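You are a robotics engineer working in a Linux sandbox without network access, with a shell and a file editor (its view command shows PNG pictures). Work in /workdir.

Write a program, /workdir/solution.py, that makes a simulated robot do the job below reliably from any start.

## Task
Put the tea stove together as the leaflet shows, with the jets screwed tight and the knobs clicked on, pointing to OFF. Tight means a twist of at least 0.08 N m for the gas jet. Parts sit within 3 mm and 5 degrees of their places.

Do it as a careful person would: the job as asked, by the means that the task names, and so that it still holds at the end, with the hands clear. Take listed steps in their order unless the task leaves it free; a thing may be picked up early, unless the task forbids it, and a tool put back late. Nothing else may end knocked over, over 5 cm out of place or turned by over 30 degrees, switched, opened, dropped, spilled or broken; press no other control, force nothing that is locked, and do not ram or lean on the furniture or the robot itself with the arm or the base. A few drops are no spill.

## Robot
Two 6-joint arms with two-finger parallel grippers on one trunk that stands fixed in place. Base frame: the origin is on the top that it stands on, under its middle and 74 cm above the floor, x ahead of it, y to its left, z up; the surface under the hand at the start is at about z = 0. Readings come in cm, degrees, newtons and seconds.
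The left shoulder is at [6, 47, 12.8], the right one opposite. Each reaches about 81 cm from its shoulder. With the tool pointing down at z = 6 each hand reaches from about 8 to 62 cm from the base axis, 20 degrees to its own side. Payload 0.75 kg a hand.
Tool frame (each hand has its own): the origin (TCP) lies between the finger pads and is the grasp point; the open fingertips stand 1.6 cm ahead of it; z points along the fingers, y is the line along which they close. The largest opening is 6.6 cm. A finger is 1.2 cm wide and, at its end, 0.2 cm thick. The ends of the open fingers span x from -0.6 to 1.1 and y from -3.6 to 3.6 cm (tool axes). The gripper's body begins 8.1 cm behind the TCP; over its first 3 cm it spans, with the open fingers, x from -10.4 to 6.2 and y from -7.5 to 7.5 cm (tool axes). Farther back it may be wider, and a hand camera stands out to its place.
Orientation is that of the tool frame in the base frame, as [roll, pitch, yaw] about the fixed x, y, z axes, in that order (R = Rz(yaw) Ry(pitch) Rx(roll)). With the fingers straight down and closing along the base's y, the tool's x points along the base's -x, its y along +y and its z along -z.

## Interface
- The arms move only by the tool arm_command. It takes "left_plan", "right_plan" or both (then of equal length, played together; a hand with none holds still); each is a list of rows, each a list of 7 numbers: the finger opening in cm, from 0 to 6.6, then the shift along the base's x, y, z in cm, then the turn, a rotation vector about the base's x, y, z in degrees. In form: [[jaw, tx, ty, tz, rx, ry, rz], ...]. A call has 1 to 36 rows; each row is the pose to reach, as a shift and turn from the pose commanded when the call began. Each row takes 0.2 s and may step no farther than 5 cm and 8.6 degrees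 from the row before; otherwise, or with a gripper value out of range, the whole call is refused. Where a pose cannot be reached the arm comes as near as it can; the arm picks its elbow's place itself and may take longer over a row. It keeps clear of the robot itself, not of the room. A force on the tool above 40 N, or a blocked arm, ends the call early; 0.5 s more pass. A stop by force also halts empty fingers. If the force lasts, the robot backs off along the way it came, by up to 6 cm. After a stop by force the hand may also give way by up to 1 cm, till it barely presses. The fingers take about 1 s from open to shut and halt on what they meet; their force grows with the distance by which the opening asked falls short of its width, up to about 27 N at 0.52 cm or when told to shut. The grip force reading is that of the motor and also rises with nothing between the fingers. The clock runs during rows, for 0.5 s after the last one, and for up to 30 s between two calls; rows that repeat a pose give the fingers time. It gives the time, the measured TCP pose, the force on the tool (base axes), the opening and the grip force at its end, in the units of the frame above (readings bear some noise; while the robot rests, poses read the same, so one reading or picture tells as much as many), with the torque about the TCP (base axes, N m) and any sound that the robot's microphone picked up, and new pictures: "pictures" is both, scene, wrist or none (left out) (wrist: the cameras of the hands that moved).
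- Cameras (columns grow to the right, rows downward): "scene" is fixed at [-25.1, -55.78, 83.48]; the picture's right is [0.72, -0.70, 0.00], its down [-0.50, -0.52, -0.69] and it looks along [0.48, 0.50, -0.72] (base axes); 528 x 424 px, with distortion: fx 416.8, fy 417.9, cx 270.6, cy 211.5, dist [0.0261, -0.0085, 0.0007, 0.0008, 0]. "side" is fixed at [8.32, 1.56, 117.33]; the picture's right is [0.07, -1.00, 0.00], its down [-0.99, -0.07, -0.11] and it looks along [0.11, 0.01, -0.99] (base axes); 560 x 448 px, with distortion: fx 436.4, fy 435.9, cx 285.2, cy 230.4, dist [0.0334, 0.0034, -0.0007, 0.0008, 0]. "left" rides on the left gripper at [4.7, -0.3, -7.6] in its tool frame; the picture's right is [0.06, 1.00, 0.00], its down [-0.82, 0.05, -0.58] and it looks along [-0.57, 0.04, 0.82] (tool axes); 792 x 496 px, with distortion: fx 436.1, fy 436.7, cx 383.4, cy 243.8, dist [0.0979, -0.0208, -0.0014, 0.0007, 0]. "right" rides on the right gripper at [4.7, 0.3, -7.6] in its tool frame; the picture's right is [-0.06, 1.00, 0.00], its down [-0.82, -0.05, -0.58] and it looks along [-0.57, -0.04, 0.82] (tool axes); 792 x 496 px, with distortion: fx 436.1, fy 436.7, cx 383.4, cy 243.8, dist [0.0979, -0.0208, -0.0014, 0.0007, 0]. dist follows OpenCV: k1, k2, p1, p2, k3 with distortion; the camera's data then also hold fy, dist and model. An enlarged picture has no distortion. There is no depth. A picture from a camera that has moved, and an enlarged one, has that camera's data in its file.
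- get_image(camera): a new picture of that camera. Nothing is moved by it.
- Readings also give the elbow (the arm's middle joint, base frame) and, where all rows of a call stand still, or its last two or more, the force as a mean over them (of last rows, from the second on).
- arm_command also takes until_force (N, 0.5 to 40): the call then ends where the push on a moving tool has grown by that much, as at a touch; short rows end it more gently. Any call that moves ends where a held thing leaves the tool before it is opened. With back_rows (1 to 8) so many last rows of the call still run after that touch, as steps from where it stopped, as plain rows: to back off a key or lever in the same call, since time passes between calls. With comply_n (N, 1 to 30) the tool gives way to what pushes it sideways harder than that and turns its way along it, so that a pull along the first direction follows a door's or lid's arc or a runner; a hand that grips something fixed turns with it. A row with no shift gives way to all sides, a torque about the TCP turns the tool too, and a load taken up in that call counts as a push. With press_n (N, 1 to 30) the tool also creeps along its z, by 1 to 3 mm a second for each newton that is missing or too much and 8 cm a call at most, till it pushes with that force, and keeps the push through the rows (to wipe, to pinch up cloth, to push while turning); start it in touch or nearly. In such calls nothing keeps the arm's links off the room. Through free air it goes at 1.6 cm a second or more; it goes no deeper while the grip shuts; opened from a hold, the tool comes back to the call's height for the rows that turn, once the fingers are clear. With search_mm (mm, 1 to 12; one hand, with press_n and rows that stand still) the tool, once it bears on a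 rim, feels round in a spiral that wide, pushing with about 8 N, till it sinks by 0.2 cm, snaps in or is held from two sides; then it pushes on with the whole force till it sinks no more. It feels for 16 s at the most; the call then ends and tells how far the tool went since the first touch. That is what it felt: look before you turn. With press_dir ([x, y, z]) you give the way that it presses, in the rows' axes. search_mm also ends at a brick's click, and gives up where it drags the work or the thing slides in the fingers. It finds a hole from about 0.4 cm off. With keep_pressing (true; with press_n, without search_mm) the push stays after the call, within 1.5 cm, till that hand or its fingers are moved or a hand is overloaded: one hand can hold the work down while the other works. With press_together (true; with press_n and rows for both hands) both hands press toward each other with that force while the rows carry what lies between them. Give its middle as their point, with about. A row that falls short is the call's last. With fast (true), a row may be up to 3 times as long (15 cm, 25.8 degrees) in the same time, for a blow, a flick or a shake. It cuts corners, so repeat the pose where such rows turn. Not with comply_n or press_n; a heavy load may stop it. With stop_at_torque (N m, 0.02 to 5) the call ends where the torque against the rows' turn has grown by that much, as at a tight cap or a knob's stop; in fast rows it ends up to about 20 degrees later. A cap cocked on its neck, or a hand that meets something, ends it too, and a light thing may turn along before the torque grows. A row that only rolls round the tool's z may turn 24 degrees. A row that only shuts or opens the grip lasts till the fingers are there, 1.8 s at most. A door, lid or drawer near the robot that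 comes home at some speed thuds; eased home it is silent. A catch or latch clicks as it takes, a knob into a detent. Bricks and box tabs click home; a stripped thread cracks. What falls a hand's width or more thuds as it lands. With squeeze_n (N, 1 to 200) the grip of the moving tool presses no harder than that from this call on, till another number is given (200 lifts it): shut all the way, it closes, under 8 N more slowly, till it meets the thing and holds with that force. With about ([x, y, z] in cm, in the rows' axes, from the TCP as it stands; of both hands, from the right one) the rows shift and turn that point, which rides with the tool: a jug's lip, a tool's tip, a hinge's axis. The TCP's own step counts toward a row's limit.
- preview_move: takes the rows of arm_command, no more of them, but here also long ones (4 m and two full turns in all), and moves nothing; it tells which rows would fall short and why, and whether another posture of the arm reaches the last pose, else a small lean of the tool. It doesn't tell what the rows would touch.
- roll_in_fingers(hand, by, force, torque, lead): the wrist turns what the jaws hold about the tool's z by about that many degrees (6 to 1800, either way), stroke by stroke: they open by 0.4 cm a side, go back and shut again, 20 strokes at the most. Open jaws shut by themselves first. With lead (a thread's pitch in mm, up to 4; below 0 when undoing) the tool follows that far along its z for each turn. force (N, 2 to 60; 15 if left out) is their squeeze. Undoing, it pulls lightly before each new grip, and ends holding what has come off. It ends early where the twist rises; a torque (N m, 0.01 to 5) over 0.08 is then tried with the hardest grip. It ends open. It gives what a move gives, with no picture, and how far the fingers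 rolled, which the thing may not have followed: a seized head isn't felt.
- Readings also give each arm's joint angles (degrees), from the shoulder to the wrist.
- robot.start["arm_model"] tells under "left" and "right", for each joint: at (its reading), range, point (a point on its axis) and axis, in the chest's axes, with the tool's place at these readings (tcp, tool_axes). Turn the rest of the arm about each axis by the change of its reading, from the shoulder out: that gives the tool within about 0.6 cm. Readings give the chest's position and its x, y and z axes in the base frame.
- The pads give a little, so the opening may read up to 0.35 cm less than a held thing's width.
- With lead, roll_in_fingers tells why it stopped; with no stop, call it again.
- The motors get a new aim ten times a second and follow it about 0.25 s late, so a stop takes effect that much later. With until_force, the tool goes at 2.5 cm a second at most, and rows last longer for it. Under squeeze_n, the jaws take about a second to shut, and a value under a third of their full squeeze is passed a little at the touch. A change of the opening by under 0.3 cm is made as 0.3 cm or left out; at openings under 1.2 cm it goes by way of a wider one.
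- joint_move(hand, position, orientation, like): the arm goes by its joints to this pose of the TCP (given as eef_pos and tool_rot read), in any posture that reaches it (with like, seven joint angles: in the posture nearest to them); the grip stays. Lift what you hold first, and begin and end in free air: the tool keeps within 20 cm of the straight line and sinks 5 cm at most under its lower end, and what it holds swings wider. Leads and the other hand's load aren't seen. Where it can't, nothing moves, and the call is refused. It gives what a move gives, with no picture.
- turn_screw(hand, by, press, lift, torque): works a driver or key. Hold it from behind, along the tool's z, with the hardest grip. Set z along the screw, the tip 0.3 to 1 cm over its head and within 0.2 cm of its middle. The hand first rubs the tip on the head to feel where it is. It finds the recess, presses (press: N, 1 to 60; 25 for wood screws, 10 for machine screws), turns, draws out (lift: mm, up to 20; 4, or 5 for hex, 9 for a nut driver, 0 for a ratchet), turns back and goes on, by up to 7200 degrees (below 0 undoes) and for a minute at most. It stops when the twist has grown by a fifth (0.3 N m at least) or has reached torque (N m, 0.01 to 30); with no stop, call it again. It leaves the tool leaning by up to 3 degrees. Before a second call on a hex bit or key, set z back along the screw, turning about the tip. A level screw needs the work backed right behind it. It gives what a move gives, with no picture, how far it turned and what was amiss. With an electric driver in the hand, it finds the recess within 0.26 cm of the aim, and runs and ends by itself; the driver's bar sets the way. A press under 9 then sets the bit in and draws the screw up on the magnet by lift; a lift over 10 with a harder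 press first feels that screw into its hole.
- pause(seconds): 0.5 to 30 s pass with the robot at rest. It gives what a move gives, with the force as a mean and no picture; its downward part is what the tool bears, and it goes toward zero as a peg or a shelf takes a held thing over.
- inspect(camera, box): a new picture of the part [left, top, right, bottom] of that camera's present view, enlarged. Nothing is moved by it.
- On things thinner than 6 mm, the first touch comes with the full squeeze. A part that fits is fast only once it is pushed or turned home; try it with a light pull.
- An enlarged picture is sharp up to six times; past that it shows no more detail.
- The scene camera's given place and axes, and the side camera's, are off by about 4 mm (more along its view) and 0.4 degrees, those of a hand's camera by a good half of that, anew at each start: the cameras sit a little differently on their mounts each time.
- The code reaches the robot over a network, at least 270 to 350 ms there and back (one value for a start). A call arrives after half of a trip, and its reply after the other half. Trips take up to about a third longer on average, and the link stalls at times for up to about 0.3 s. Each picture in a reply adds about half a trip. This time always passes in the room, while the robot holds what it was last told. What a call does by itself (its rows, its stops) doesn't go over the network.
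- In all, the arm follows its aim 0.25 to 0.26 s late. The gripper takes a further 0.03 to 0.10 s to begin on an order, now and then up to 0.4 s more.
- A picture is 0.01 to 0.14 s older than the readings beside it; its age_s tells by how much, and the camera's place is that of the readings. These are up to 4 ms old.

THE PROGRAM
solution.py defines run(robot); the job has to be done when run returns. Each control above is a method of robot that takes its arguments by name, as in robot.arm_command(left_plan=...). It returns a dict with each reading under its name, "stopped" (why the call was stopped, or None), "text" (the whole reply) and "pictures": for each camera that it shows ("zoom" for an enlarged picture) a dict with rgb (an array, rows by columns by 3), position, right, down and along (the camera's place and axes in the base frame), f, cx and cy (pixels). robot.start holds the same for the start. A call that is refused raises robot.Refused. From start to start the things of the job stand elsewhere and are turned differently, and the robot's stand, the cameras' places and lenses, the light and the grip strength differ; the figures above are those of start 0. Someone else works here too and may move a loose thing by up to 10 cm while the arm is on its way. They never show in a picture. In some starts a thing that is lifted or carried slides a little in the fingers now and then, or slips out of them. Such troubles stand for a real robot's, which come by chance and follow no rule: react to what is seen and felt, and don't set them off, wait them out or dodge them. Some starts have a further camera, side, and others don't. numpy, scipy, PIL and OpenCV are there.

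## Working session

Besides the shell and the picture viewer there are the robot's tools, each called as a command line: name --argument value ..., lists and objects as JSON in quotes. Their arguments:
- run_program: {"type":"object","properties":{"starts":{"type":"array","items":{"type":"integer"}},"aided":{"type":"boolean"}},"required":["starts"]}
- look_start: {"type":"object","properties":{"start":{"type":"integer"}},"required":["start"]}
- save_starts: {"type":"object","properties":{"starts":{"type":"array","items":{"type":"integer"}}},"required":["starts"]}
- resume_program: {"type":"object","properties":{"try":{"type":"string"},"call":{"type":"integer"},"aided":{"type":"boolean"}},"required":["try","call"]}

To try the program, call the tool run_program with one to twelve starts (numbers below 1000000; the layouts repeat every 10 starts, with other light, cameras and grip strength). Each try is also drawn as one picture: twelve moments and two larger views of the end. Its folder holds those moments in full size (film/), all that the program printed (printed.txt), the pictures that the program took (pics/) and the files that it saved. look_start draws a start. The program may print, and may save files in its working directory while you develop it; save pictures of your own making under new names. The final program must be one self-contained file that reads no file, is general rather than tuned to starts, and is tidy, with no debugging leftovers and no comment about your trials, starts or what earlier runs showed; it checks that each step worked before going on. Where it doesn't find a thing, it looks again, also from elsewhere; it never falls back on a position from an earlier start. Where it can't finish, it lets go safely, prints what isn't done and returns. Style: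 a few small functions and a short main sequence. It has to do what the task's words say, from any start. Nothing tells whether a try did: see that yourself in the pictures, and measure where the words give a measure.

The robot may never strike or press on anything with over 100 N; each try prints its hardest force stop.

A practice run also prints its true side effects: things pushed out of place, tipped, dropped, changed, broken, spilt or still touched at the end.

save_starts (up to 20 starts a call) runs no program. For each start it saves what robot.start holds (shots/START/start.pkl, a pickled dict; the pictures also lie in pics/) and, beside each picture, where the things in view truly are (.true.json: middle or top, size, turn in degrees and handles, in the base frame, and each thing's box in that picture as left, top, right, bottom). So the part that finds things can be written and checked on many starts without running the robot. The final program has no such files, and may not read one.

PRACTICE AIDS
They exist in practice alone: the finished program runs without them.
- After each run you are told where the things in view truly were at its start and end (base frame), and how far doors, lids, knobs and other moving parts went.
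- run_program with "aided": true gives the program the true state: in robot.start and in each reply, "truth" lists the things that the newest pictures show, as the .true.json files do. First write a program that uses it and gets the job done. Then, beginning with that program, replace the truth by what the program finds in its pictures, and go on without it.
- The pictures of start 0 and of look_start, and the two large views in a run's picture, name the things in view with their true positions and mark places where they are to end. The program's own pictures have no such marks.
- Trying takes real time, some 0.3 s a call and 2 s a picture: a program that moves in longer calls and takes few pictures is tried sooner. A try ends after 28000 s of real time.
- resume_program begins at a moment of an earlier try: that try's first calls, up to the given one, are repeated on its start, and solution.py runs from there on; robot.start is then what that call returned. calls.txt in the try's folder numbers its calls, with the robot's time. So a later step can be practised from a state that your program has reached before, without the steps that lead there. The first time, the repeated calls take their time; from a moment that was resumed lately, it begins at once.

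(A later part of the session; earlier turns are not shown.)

run_program --starts '[1,4]'

```text
start 1: the program ran to its end; ended at 654 s after 609 calls; force stops 0; side effects: none; picture: runs/022_start1/film.png
truly, at the start (base frame, cm): pan support middle [49.2, 31.7, 3.3], turned 128.0 degrees; mixer cup middle [20.2, 30.1, 1.5], turned 53.0 degrees; large flame crown middle [16.6, -31.2, 1.0], turned 156.0 degrees; large burner cap middle [53.6, 46.7, 0.9], turned -110.0 degrees; pan support middle [36.7, -29.4, 3.3], turned 100.0 degrees; mixer cup middle [34.6, -46.8, 1.5], turned -84.0 degrees; small flame crown middle [42.9, 52.3, 1.0], turned 62.0 degrees; small burner cap middle [20.3, -44.0, 0.9], turned 3.0 degrees; spill pan middle [19.0, -0.4, 1.3], turned -79.0 degrees; gas jet middle [23.7, 13.5, 0.8], turned -168.0 degrees; gas knob middle [33.2, 30.1, 1.3], turned -54.0 degrees; gas jet middle [54.4, -15.6, 0.8], turned -73.0 degrees; gas knob middle [19.7, -14.6, 1.3], turned -42.0 degrees
truly, at the end (base frame, cm): pan support middle [49.2, 31.7, 3.3], turned 128.0 degrees; mixer cup middle [20.2, 30.1, 1.5], turned 53.0 degrees; large flame crown middle [16.6, -31.2, 1.0], turned 156.0 degrees; large burner cap middle [53.6, 46.7, 0.9], turned -110.0 degrees; pan support middle [36.7, -29.4, 3.3], turned 100.0 degrees; mixer cup middle [34.6, -46.8, 1.5], turned -84.0 degrees; small flame crown middle [42.9, 52.3, 1.0], turned 62.0 degrees; small burner cap middle [20.3, -44.0, 0.9], turned 3.0 degrees; spill pan middle [19.0, -0.4, 1.3], turned -79.0 degrees; gas jet middle [23.7, 13.5, 0.8], turned -168.0 degrees; gas knob middle [33.2, 30.1, 1.3], turned -54.0 degrees; gas jet middle [54.4, -15.6, 0.8],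 turned -73.0 degrees; gas knob middle [19.7, -14.6, 1.3], turned -42.0 degrees; leaflet middle [73.3, 6.8, 13.3], turned -82.0 degrees
(60, 0) settle 6.3 steps 9.7 xy end 0.156 max 0.29 jump 0.86 final [0.11 0.15 0.18]
(60, 1) settle 1.7 steps 6.7 xy end 0.088 max 0.23 jump 1.16 final [0.27 0.14 0.05]
(60, 2) settle 5.0 steps 7.7 xy end 0.081 max 0.24 jump 0.91 final [0.23 0.1  0.18]
(60, 3) settle 3.3 steps 9.3 xy end 0.110 max 0.18 jump 0.63 final [ 0.06  0.05 -0.02]
(55, 0) settle 3.7 steps 8.7 xy end 0.055 max 0.18 jump 0.76 final [-0.02  0.    0.05]
(55, 1) settle 2.7 steps 5.7 xy end 0.074 max 0.16 jump 0.79 final [-0.05  0.08 -0.03]
(55, 2) settle 3.3 steps 8.3 xy end 0.073 max 0.14 jump 0.75 final [0.03 0.21 0.45]
(55, 3) settle 4.0 steps 7.0 xy end 0.079 max 0.18 jump 0.88 final [ 0.08 -0.02 -0.03]
(48, 0) settle 4.0 steps 8.7 xy end 0.047 max 0.11 jump 0.53 final [-0.02  0.1   0.06]
(48, 1) settle 3.7 steps 8.0 xy end 0.079 max 0.17 jump 0.48 final [-0.    0.06  0.02]
(48, 2) settle 2.7 steps 6.7 xy end 0.058 max 0.13 jump 0.58 final [ 0.19 -0.03  0.06]
(48, 3) settle 1.7 steps 7.7 xy end 0.069 max 0.27 jump 0.55 final [0.12 0.01 0.01]
(63, 0) settle 7.0 steps 7.7 xy end 0.157 max 0.34 jump 1.51 final [-0.02 -0.05  0.26]
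(63, 1) settle 4.7 steps 6.3 xy end 0.101 max 0.26 jump 1.03 final [ 0.44 -0.04  0.05]
(63, 2) settle 6.3 steps 7.0 xy end 0.097 max 0.28 jump 0.75 final [-0.01  0.22  0.12]
(63, 3) settle 5.3 steps 6.7 xy end 0.114 max 0.21 jump 0.80 final [0.58 0.21 0.11]

start 4: the program ran to its end; ended at 633 s after 560 calls; force stops 0; side effects: none; picture: runs/022_start4/film.png
truly, at the start (base frame, cm): pan support middle [40.1, 27.5, 3.3], turned -163.0 degrees; mixer cup middle [12.6, 19.4, 1.5], turned -110.0 degrees; large flame crown middle [18.6, -31.0, 1.0], turned 174.0 degrees; large burner cap middle [42.0, 43.6, 0.9], turned -11.0 degrees; pan support middle [41.2, -28.8, 3.3], turned -82.0 degrees; mixer cup middle [38.4, -46.5, 1.5], turned 124.0 degrees; small flame crown middle [29.0, 50.7, 1.0], turned -166.0 degrees; small burner cap middle [20.0, -16.8, 0.9], turned 31.0 degrees; spill pan middle [15.7, 1.0, 1.3], turned -171.0 degrees; gas jet middle [17.3, 13.2, 0.8], turned 3.0 degrees; gas knob middle [8.7, -14.8, 1.3], turned 177.0 degrees; gas jet middle [26.9, -34.3, 0.8], turned -91.0 degrees; gas knob middle [12.7, -22.8, 1.3], turned -39.0 degrees
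truly, at the end (base frame, cm): pan support middle [40.1, 27.5, 3.3], turned -163.0 degrees; mixer cup middle [12.6, 19.4, 1.5], turned -110.0 degrees; large flame crown middle [18.6, -31.0, 1.0], turned 174.0 degrees; large burner cap middle [42.0, 43.6, 0.9], turned -11.0 degrees; pan support middle [41.2, -28.8, 3.3], turned -82.0 degrees; mixer cup middle [38.4, -46.5, 1.5], turned 124.0 degrees; small flame crown middle [29.0, 50.7, 1.0], turned -166.0 degrees; small burner cap middle [20.0, -16.8, 0.9], turned 31.0 degrees; spill pan middle [15.7, 1.0, 1.3], turned -171.0 degrees; gas jet middle [17.3, 13.2, 0.8], turned 3.0 degrees; gas knob middle [8.7, -14.8, 1.3], turned 177.0 degrees; gas jet middle [26.9, -34.3, 0.8], turned -91.0 degrees; gas knob middle [12.7, -22.8, 1.3], turned -39.0 degrees; leaflet middle [65.8, -9.5, 13.3], turned -107.0 degrees
(60, 0) settle 6.0 steps 6.3 xy end 0.074 max 0.14 jump 0.80 final [ 0.28 -0.    0.33]
(60, 1) settle 3.7 steps 7.3 xy end 0.117 max 0.18 jump 0.70 final [0.11 0.09 0.41]
(60, 2) settle 3.0 steps 7.3 xy end 0.098 max 0.22 jump 0.74 final [0.55 0.05 0.26]
(60, 3) settle 2.3 steps 8.0 xy end 0.060 max 0.18 jump 0.95 final [0.1  0.19 0.37]
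(55, 0) settle 4.3 steps 8.3 xy end 0.090 max 0.37 jump 0.79 final [ 0.16 -0.03  0.35]
(55, 1) settle 4.0 steps 7.0 xy end 0.062 max 0.24 jump 0.69 final [0.03 0.34 0.01]
(55, 2) settle 1.7 steps 8.3 xy end 0.100 max 0.31 jump 0.78 final [0.18 0.21 0.11]
(55, 3) settle 3.0 steps 7.0 xy end 0.104 max 0.21 jump 0.85 final [-0.01 -0.02  0.35]
(48, 0) settle 1.7 steps 7.7 xy end 0.065 max 0.13 jump 0.53 final [0.02 0.08 0.03]
(48, 1) settle 2.7 steps 6.0 xy end 0.117 max 0.21 jump 0.73 final [0.11 0.08 0.17]
(48, 2) settle 1.3 steps 7.7 xy end 0.068 max 0.21 jump 0.62 final [-0.03 -0.03 -0.05]
(48, 3) settle 2.3 steps 8.0 xy end 0.044 max 0.11 jump 0.60 final [-0.01  0.11  0.1 ]
(63, 0) settle 5.0 steps 6.7 xy end 0.081 max 0.16 jump 0.85 final [ 0.12 -0.01  0.01]
(63, 1) settle 5.3 steps 7.0 xy end 0.098 max 0.19 jump 1.03 final [ 0.2   0.05 -0.04]
(63, 2) settle 3.7 steps 7.7 xy end 0.095 max 0.21 jump 0.80 final [0.16 0.43 0.38]
(63, 3) settle 4.7 steps 5.7 xy end 0.123 max 0.24 jump 0.93 final [-0.01 -0.02  0.09]
```

```bash
cd /workdir; ls; wc -l src/*.py dev/*.py; cat build.sh; cat src/10_geometry.py src/20_shapes.py
```

```text
__pycache__
build.sh
dev
mont.py
pics
runs
shots
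solution.py
src
src_v0
start0
states.sh
v
    96 src/10_geometry.py
   156 src/20_shapes.py
   279 src/30_vision.py
   212 src/40_arm.py
    29 src/50_calib.py
   157 src/60_bench.py
   184 src/70_skills.py
    15 dev/a1.py
    47 dev/a2.py
    15 dev/a3.py
    26 dev/a4.py
    13 dev/a5.py
    36 dev/ba.py
    41 dev/base0.py
    21 dev/cam0.py
    40 dev/devtools.py
    16 dev/e1.py
    14 dev/e2.py
    23 dev/e3.py
    31 dev/e4.py
    15 dev/e5.py
    49 dev/e6.py
    21 dev/f1.py
    31 dev/f2.py
   108 dev/fit0.py
    10 dev/hooks0.py
    78 dev/hooks1.py
    25 dev/kin0.py
     1 dev/last.py
  1113 dev/lib.py
    31 dev/p1.py
     8 dev/t1.py
     9 dev/t2.py
    37 dev/t3.py
    12 dev/t4.py
    20 dev/t5.py
    12 dev/t6.py
    19 dev/t7.py
    44 dev/t8.py
    19 dev/t9.py
     8 dev/x1.py
    29 dev/x2.py
  3150 total
#!/bin/bash
# usage: build.sh [dev files...]
cd /workdir; cat src/[1-8]*.py > /tmp/lib.py; cp /tmp/lib.py dev/lib.py
if [ $# -eq 0 ]; then cat /tmp/lib.py src/90_main.py > solution.py; else cat /tmp/lib.py "$@" > solution.py; fi
python3 -m py_compile solution.py
"""Put the tea stove together, step by step as its leaflet shows.

Everything is located by fitting the outlines of simple 3-D shapes to the edges in pictures.
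Each arm first learns its true kinematics by looking at the stove. Each part is then picked up,
measured in the fingers, steered to its seat under the hand camera, and checked there.
Lengths are in cm and angles in degrees; a pose is a 4 x 4 matrix in the base frame.
"""
import copy
import itertools
from dataclasses import dataclass

import cv2
import numpy as np
from numpy.linalg import inv, norm
from scipy.optimize import least_squares
from scipy.spatial.transform import Rotation


class Trouble(Exception):
    """A step did not work."""


# ---------------------------------------------------------------- geometry

DOWN = np.array([0, 0, -1.0])


def pose(shift=(0, 0, 0), turn=(0, 0, 0)):
    """The pose with this position and rotation vector."""
    result = np.eye(4)
    result[:3, :3] = cv2.Rodrigues(np.radians(np.array(turn, float)))[0]
    result[:3, 3] = shift
    return result


def flat(x, y, z=0.0, yaw=0.0):
    return pose((x, y, z), (0, 0, yaw))


def moved(frame, points):
    return np.asarray(points) @ frame[:3, :3].T + frame[:3, 3]


def turn_of(frame):
    return Rotation.from_matrix(frame[:3, :3]).as_rotvec(degrees=True)


def gap(start, goal):
    """Shift and turn, in base axes, that lead from one pose to another."""
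    return np.r_[goal[:3, 3] - start[:3, 3], turn_of(goal @ inv(start))]


def shifted(frame, step):
    """The pose after a shift and a turn about its own origin, both in base axes."""
    result = pose(turn=step[3:] if len(step) > 3 else (0, 0, 0)) @ frame
    result[:3, 3] = frame[:3, 3] + step[:3]
    return result


def raised(frame, height):
    return pose((0, 0, height)) @ frame


def apart(first, second):
    """The level distance between two poses."""
    return norm(first[:2, 3] - second[:2, 3])


def heading(vector):
    return np.degrees(np.arctan2(vector[1], vector[0]))


def tilt_of(frame):
    return np.degrees(np.arccos(np.clip(frame[2, 2], -1, 1)))


def wrapped(angle, period=360):
    return (angle + period / 2) % period - period / 2


def hand_pose(place, yaw, lean=0.0):
    """Fingers down, with the camera looking towards yaw; lean swings the fingers that way too."""
    return flat(*place, yaw) @ pose(turn=(0, 180 - lean, 0))


def box(xs, ys, zs):
    return np.array(list(itertools.product(xs, ys, zs)), float)


def lathe(*profile, at=(0, 0), sides=48):
    """Points of a solid of revolution, from (radius, height) pairs."""
    a = np.linspace(0, 2 * np.pi, sides, endpoint=False)
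    return np.vstack([np.c_[at[0] + r * np.cos(a), at[1] + r * np.sin(a), np.full(sides, z)]
                      for r, z in profile])


# ---------------------------------------------------------------- shapes
# A shape is a list of convex pieces (points, contrast, solid). Contrast names what the inside
# has more of than the outside. Solid pieces merge into one outline; the others are markings.

CONTRASTS = {"dark": (-.33, -.33, -.33), "light": (.33, .33, .33), "red": (1, -1, 0),
             "brass": (.5, .5, -1), "any": (0, 0, 0)}
TOP, PLATE = 5.0, 5.52  # heights of the stove's top and of its drip plates
BURNERS = {"large": (2.4, 8.5), "small": (2.4, -8.5)}
SPINDLES = {"large": (-7.6, 14), "small": (-7.6, -14)}
FINGERTIP = 1.68


def stove_shape():
    pieces = [(box((-10.04, 10.04), (-17.06, 17.06), (TOP - .22, TOP - .03)), "any", False)]
    for size, side in (("large", 1), ("small", -1)):
        burner, spindle = BURNERS[size], SPINDLES[size]
        pieces += [
            (lathe((6.12, TOP), (6.12, TOP + .2), (5.83, PLATE), at=burner), "dark", False),
            (lathe((2.35, PLATE + .51), at=burner), "light", False),
            (lathe((.29, PLATE), (.29, PLATE + .6), (.17, PLATE + .8), at=burner, sides=16), "brass", False),
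            (lathe((.28, TOP), (.28, TOP + 1.1), (.18, TOP + 1.2), at=spindle, sides=16), "brass", False),
            (box((-5.5, -4.5), (12.8 * side, 15.2 * side), [TOP + .02]), "red", False),
            (box((-8.7, -7.3), (5 * side, 10 * side), [TOP + .02]), "light", False)]
    return pieces


def support_shape():
    ring = lathe((6.25, 0), (6.25, .8), (7, 0), (7, .8)).reshape(4, 48, 3)
    pieces = [np.roll(ring, -k, axis=1)[:, :3].reshape(-1, 3) for k in range(0, 48, 2)]
    for turn in range(0, 360, 90):
        pieces += [moved(flat(0, 0, 0, turn), box(xs, (-.36, .36), (low, 6.58)))
                   for xs, low in (((6.33, 6.97), .1), ((3.33, 6.9), 5.3))]
    return [(points, "dark", True) for points in pieces]


def fingers(opening):
    """The shape of the fingers in the tool's frame."""
    y = opening / 2 - .05
    hull = np.vstack([box((-.15, .9), (y, y + .25), [1.7]), box((-2.7, 2.3), (y + .3, y + 2.7), [-4.5])])
    slide = box((-2, 2.3), (y + 2, y + 4.3), (-4.2, -6))
    return [(points * (1, side, 1), "dark", True) for points in (hull, slide) for side in (1, -1)]


def hand_points(opening):
    """Points over the fingers and the camera's line of sight, and over the rail, camera and housings."""
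    hull, _, slide, _ = (points for points, _, _ in fingers(opening))
    finger = np.vstack([*np.linspace(*np.split(hull, 2), 6), slide[::2]])
    body = [box((-2, 2), np.linspace(-7.7, 7.7, 9), [-7.1]), box([5.2], (-1, 1), [-7.2]), box([6.3], (-1, 1), [-8.4]),
            box((-10.4, -8), (-2.3, 0, 2.3), [-9.5]), box([-11.5], (-2.3, 2.3), (-12, -14)),
            box((-4, 4), (-3, 3), (-12, -16, -21))]
    return np.vstack([finger, finger * (1, -1, 1), np.linspace((1.5, 0, -2.5), (4, 0, -6.5), 4)]), np.vstack(body)


def lowest(shape, frame):
    return min(moved(frame, points)[:, 2].min() for points, _, _ in shape)


STOVE = stove_shape()
STOVE_BODY = [(box((-10.9, 10.1), (-17.1, 17.1), (0, TOP + .3)), "any", True)]


# ---------------------------------------------------------------- parts

@dataclass(eq=False)
class Kind:
    """A kind of part, in a frame with its origin at the foot and z up."""
    name: str
    shape: list
    bulk: list     # upright cylinders (x, y, top, radius) that contain it
    cue: tuple     # to spot it: a map, its ring there, a ring round that, and the height at which it shows
    turns: int     # how often it looks the same in a full turn
    width: float   # between the fingers
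    entry: float   # how deep it goes into its seat
    seating: list  # tool poses in which it can be put into its seat
    carrying: list  # further tool poses, for moving it about the table
    push: float = 7  # the force with which it is pushed home

    @property
    def points(self):
        return np.vstack([points for points, _, solid in self.shape if solid])

    def span(self, hold):
        """How wide it is between the fingers; a lying jet can be taken by its ends too."""
        return self.points[:, 2].max() if abs(hold[2, 1]) > .7 else self.width

    def opening(self, hold=np.eye(4)):
        return min(self.span(hold) + 1.5, 6.6)

    @property
    def spins(self):
        return np.array([flat(0, 0, 0, 360 * k / self.turns) for k in range(self.turns)])


@dataclass(eq=False)
class Part:
    kind: Kind
    pose: np.ndarray
    quality: float = 1.0

    @property
    def middle(self):
        points = self.kind.points
        return moved(self.pose, (points.min(axis=0) + points.max(axis=0)) / 2)


def grasps(point, depth, leans, yaws=(0,), ahead=.3):
    """Tool poses with a point between the pads, depth behind the fingertips."""
    return [hand_pose(point, yaw, lean) @ pose((-ahead, 0, depth - FINGERTIP + .005 * -abs(lean)))
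            for lean in leans for yaw in yaws]


def lying(x, y, yaw):
    """The pose of a jet that lies on its side, with its tip towards yaw."""
    return flat(x, y, .8, yaw) @ pose((-1.15, 0, 0), (0, 90, 0))


def round_kind(name, shape, radius, top, cue, entry, hold, depth):
    return Kind(name, shape, [(0, 0, top, radius)], cue, 24, 2 * radius, entry,
                grasps((0, 0, hold), depth, (0, 12, 24)), grasps((0, 0, hold), depth, (-20, 35, 45)))


def crown_kind(size, r, depth):
    shape = [(lathe((1.56, 0), (1.68, .12), (1.68, .8)), "brass", True),
             (lathe((r - .08, .8), (r, .88), (r, 1.9), (r - .1, 2)), "brass", True), (lathe((1.24, 2)), "any", False)]
    return round_kind(size + " flame crown", shape, r, 2, ("brass", 1.3, r, r + 1, r + 2, 1.6), .8, 1.35, depth)


def cap_kind(size, r):
    shape = [(lathe((1, 0), (1.14, .6), sides=16), "dark", True), (lathe((r, .6), (r, 1.5), (r - .45, 1.8)), "dark", True)]
    return round_kind(size + " burner cap", shape, r, 1.8, ("dark", 0, r - .2, r + 1, r + 2, 1.1), .6, 1.1, .5)


JET = Kind("gas jet", [(lathe((.73, 0), (.8, .07), (.8, 2), (.37, 2.31), sides=24), "brass", True)],
           [(0, 0, 2.3, 1), (0, 0, .8, 1)], ("brass", 0, .8, 1.9, 2.7, .8), 24, 1.6, .75,
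           grasps((0, 0, 1.55), .7, (0, 4), ahead=.05),
           grasps((0, 0, 1.25), .6, (48, -42))
           + [inv(lying(0, 0, 0)) @ tool for tool in grasps((0, 0, .8), .5, (0, 25), range(0, 360, 90))], 4)
CUP = round_kind("mixer cup", [(lathe((1.64, 0), (1.79, .15), (2.35, 1.3), (2.35, 2.9), (2.27, 3)), "any", True),
                               (lathe((1.86, 2.95)), "any", False), (lathe((.95, 2.13)), "any", False)],
                 2.35, 3, ("edges", .6, 2.4, 3.8, 4.8, 2.3), .5, 2, .9)
CROWNS = {"large": crown_kind("large", 2.92, .8), "small": crown_kind("small", 2.22, .55)}
CAPS = {"large": cap_kind("large", 2.8), "small": cap_kind("small", 2.15)}
SUPPORT = Kind("pan support", support_shape(),
               [(0, 0, .8, 7)] + [(r * x, r * y, 6.6, .6) for r in (3.8, 5.1, 6.4) for x, y in ((1, 0), (0, 1), (-1, 0), (0, -1))],
               ("dark", 6.3, 6.9, 7.7, 8.7, .4), 4, .72, .5,
               grasps((-4.6, 0, 5.9), 1, (0, 15, 28)), grasps((-4.6, 0, 5.9), 1, [-15]))
KNOB = Kind("gas knob", [(lathe((1.67, 0), (1.67, 1.2)), "red", True), (box((-1.62, 1.62), (-.57, .57), (1.2, 2.58)), "red", True),
                         (box((.41, 1.64), (-.16, .16), [2.61]), "light", False)],
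            [(0, 0, 2.6, 1.7)], ("red", 0, 1.5, 2.6, 3.4, 1.2), 1, 1.18, 1.2,
            grasps((0, 0, 1.9), .62, [0], (0, 180)), grasps((0, 0, 1.9), .5, (-20, 20, 35, 46), (0, 180)), 28)
PAN = Kind("spill pan", [(box((0, 9.05), (-3.29, 3.29), (0, 1.8)), "any", True), (box((-.31, 0), (-4, 4), (0, 2.6)), "any", True),
                         (box((-2.73, -.31), (-.55, .55), (.3, 2.5)), "dark", True)],
           [(x, y, 2.6, 1.9) for x in (1, 4.5, 7.7) for y in (-2.2, 2.2)] + [(-1.5, 0, 2.6, 1.3)],
           ("dark", 0, .7, 2.2, 3, 1.6), 1, 1.1, 9.05,
           grasps((-1.7, 0, 1.5), .8, (15, 25)), grasps((-1.7, 0, 1.5), .8, (0, -15), (0, 180)))
KINDS = [SUPPORT, *CAPS.values(), *CROWNS.values(), KNOB, JET, PAN, CUP]
```

```bash
cd /workdir; cat src/40_arm.py
```

```text
# ---------------------------------------------------------------- arms

class Arm:
    """One arm. Poses going in and out are true ones: the readings, corrected by calibration."""

    JOINTS = [0, 1, 3, 4, 5, 6]
    ERROR_SPREAD = np.array([4] * 6 + [.25] * 3 + [.3] * 3 + [1] * 3 + [1] * 3)

    def __init__(self, robot, name):
        self.robot, self.name, self.side = robot, name, 1 if name == "left" else -1
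        start, model = robot.start, robot.start["arm_model"][name]
        self.home, self.limits, points, axes = (np.array(model[key], float)[self.JOINTS]
                                                for key in ("at", "range", "point", "axis"))
        self.points, self.axes = points + start["chest position"], axes / norm(axes, axis=1, keepdims=True)
        self.home_tool = pose(np.add(model["tcp"], start["chest position"]),
                              Rotation.from_matrix(np.array(model["tool_axes"]).T).as_rotvec(degrees=True))
        self.shoulder = self.points[1]
        self.errors, self.sightings, self.mount = np.zeros(18), [], np.eye(4)
        self.read(start)
        self.mount = inv(self.chain(self.joints)[0]) @ given_camera(start["pictures"][name])
        self.jaw = self.opening
        self.aim, self.lead = self.joints.copy(), np.zeros(6)
        self.held, self.rest = None, hand_pose(self.shoulder + (21, 0, 17), 0)

    def chain(self, joints):
        """The tool's pose as the motors reckon it, its Jacobian, and where the joints are."""
        frame, axes, points = np.eye(4), [], []
        for axis, point, angle in zip(self.axes, self.points, joints - self.home):
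            axes.append(frame[:3, :3] @ axis)
            points.append(moved(frame, point))
            turn = pose(turn=axis * angle)
            turn[:3, 3] = point - turn[:3, :3] @ point
            frame = frame @ turn
        tool = frame @ self.home_tool
        return tool, np.c_[np.radians(np.cross(axes, tool[:3, 3] - np.array(points))), axes].T, points

    def solve(self, tool, joints):
        """The joints near the given ones that reach a pose, and by how much they miss it."""
        for _ in range(30):
            reached, jacobian, _ = self.chain(joints)
            miss = gap(reached, tool)
            if norm(miss) < 2e-3:
                break
            step = np.linalg.solve(jacobian.T @ jacobian + 1e-4 * np.eye(6), jacobian.T @ miss)
            joints = joints + step * min(1, 25 / (abs(step).max() + 1e-9))
        return joints, norm(miss)

    def true_poses(self, joints, errors=None):
        """Tool and camera, given the errors of joint zeros, camera mount and base."""
        e = self.errors if errors is None else errors
        tool = pose(e[12:15], e[15:]) @ self.chain(joints + e[:6])[0]
        return tool, tool @ self.mount @ pose(e[6:9], e[9:12])

    def joints_for(self, tool, near):
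        joints, miss = self.solve(inv(pose(self.errors[12:15], self.errors[15:])) @ tool, near + self.errors[:6])
        return joints - self.errors[:6], miss

    def read(self, reply):
        turn = Rotation.from_euler("xyz", reply[self.name + "_tool_rot"], degrees=True).as_rotvec(degrees=True)
        rough = np.array(reply[self.name + "_joint angles"], float)[self.JOINTS]
        joints, miss = self.solve(pose(reply[self.name + "_eef_pos"], turn), rough)
        self.joints = joints if miss < .01 and abs(joints - rough).max() < 1.5 else rough
        self.tool, self.camera = self.true_poses(self.joints)
        self.opening, self.force = reply[self.name + "_width"], np.array(reply[self.name + "_wrist_force"])
        self.reply = reply

    def play(self, joints):
        """How far each joint's aim has to lead the joint before friction lets it turn."""
        reach = 30.6 * np.sin(np.radians(joints[1] + 11)) + 30 * np.sin(np.radians(joints[1] + joints[2]))
        return np.array([.04, .1 + .013 * reach, .42, .2, .18, .03])

    def send(self, aims, rest=0, **options):
        """One call that leads the motors' aims through these joint angles."""
        start = self.chain(self.aim)[0]
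        rows = [[float(self.jaw), *map(float, gap(start, self.chain(aim)[0]))] for aim in aims]
        self.read(self.robot.arm_command(**{self.name + "_plan": rows + rows[-1:] * rest}, **options))
        self.aim = aims[-1]
        if self.reply["stopped"]:
            self.aim, self.lead = self.joints.copy(), np.zeros(6)
            if "torque grew" not in self.reply["stopped"]:
                raise Trouble(f"the {self.name} arm stopped: {self.reply['stopped']}")

    def follow(self, tools):
        """Go through these poses, one a row, taking up each joint's play where it turns back."""
        joints, aims = self.joints, []
        bias = self.aim - self.joints - self.lead
        for tool in tools:
            before, (joints, miss) = joints, self.joints_for(tool, joints)
            if miss > .3 or joints[2] < 15:  # beyond the stretched arm
                joints = before
            self.lead = np.clip(self.lead + 4 * (joints - before), -self.play(joints), self.play(joints))
            aims.append(joints + bias + self.lead)
        for first in range(0, len(aims), 22):
            self.send(aims[first:first + 22])

    def line(self, goal, pace=1.5):
        step = gap(self.tool, goal)
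        count = int(max(norm(step[:3]) / pace, norm(step[3:]) / 4)) + 1
        self.follow([shifted(self.tool, step * k / count) for k in range(1, count + 1)])

    def nudge(self, goal):
        """One small step to a pose, which lets a slight error of turn be."""
        step, joints, lead, aim = gap(self.tool, goal), self.joints, self.lead, self.aim
        step[3:] -= np.clip(step[3:], -.6, .6)
        self.follow([shifted(self.tool, step)])
        turned, play = self.joints - joints, self.play(joints)
        self.lead = np.clip(np.where(abs(turned) > .1, np.sign(turned), lead + self.aim - aim - turned), -play, play)

    def settle(self, goal, tolerance=.08):
        self.line(goal)
        for _ in range(6):
            if (abs(gap(self.tool, goal)) * (1, 1, .5, .05, .05, .05)).max() < tolerance:
                break
            self.nudge(goal)

    def advance(self, goal, way=DOWN, force=8, engaged=0.0, beyond=0.0):
        """Step along a way to a pose or a little beyond, until something pushes back; tell how far is left.

        Over the last stretch, where a part is engaged in its seat, the seat steers it.
        """
        left, pushes, slack = gap(self.tool, goal)[:3] @ way, [], self.aim - self.joints
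        for _ in range(70):
            step = min(np.clip((left - engaged) / 3, .15, .4), left + beyond)
            if step < .05:
                break
            self.nudge(shifted(goal, way * (step - left)) if left > engaged else shifted(self.tool, way * step))
            left = gap(self.tool, goal)[:3] @ way
            push = -self.force @ way - (np.median(pushes[-4:]) if pushes else -self.force @ way)
            if push > force:
                self.send([self.joints + slack])
                break
            if len(pushes) < 2 or push < 2 and left > engaged:
                pushes.append(-self.force @ way)
                slack = self.aim - self.joints
        return left

    def roll(self, angle, pace, **options):
        """Turn the last joint alone; tell how far it went and whether a twist stopped it."""
        start = self.joints[5]
        self.send(np.linspace(self.aim, np.r_[self.aim[:5], angle], int(abs(angle - self.aim[5]) / pace) + 2)[1:], **options)
        return abs(self.joints[5] - start), bool(self.reply["stopped"])

    def grip(self, opening):
        self.jaw = opening
        self.send([self.aim], rest=2)

    def polar(self, tool):
        """Bearing and distance from the shoulder, height, yaw against the bearing, and lean."""
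        out = tool[:2, 3] - self.shoulder[:2]
        yaw = heading(tool[:2, 1]) - 90
        lean = turn_of(inv(hand_pose((0, 0, 0), yaw)) @ tool)
        return np.r_[heading(out), norm(out), tool[2, 3], wrapped(yaw - heading(out)), lean]

    def from_polar(self, values):
        bearing, distance, height, yaw = values[:4]
        place = self.shoulder[:2] + distance * flat(0, 0, 0, bearing)[:2, 0]
        return hand_pose((*place, height), bearing + yaw) @ pose(turn=values[4:])

    def arc(self, start, end):
        """Poses that lead round the shoulder from one polar pose to another, easing in and out."""
        change = end - start
        length = norm([np.radians(change[0]) * max(start[1], end[1]), change[1], change[2]])
        turn = max(abs(change[0] + change[3]), abs(change[3])) + norm(change[4:])
        count = int(max(length / 2.4, turn / 4.8)) + 2
        ease = np.cumsum(np.minimum(1, np.minimum(np.arange(count) + 1, count - np.arange(count)) / 3))
        return [self.from_polar(start + change * share) for share in ease / ease[-1]]

    def swing(self, goal):
        self.follow(self.arc(self.polar(self.tool), self.polar(goal)))

    def strain(self, tools):
        """How awkward each of these poses is: without end where it is out of reach or at a joint's limit."""
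        across, along = tools[..., :3, 1], tools[..., :3, 2]
        wrist = tools[..., :3, 3] - 20 * along - self.shoulder
        span, out = norm(wrist, axis=-1), norm(wrist[..., :2], axis=-1)
        outward = wrist * (1, 1, 0) / out[..., None]
        slope = (np.arctan2(wrist[..., 2], out) - np.arccos(np.minimum(span / 60.6, 1)))[..., None]
        forearm = outward * np.cos(slope) - DOWN * np.sin(slope)
        hinge = np.cross(forearm, along)
        bend = (hinge * np.cross(outward, DOWN)).sum(axis=-1)
        roll = np.degrees(np.arccos(np.clip((hinge * across).sum(axis=-1) / (norm(hinge, axis=-1) + 1e-9), -1, 1)))
        able = (span < 60.1) & (out > 13) & (bend > .2) & ((forearm * along).sum(axis=-1) > -.5) & (roll < 160)
        return np.where(able, (roll / 110) ** 2 + (span / 58) ** 24 + (16 / out) ** 4 + 2 * (1 - bend) ** 2, np.inf)

    def aimed(self, target, yaw, lean, distance):
        """The pose in which the camera looks at a target from a distance, with yaw against the bearing."""
        tool = hand_pose((0, 0, 0), heading(target[:2] - self.shoulder[:2]) + yaw, lean)
        return shifted(tool, target - moved(tool @ self.mount, np.array([0, -.22, 1]) * distance))

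    def look(self, rest=1):
        self.send([self.aim], rest=rest, pictures="wrist")
        return View(self.reply["pictures"][self.name], self.camera).without([(fingers(self.opening), self.tool)], 5)

    def learn(self, stove, fit):
        """Refit the arm's errors, given one more fit of the stove made about the tool's pose."""
        camera = stove @ inv(fit.pose) @ self.camera
        spread = 4 * inv(fit.weight) + np.diag([.04] * 3 + [.08] * 3) ** 2
        self.sightings.append((self.joints, camera, np.linalg.cholesky(inv(spread)).T))

        def misses(errors):
            rows = [errors / self.ERROR_SPREAD]
            for joints, seen, whiten in self.sightings:
                tool, expected = self.true_poses(joints, errors)
                off = inv(tool) @ seen @ inv(expected) @ tool
                rows.append(whiten @ np.r_[off[:3, 3], turn_of(off)])
            return np.concatenate(rows)

        self.errors = least_squares(misses, self.errors, loss="soft_l1", f_scale=2, x_scale=self.ERROR_SPREAD,
                                    diff_step=None, ftol=1e-4).x
        self.read(self.reply)
```

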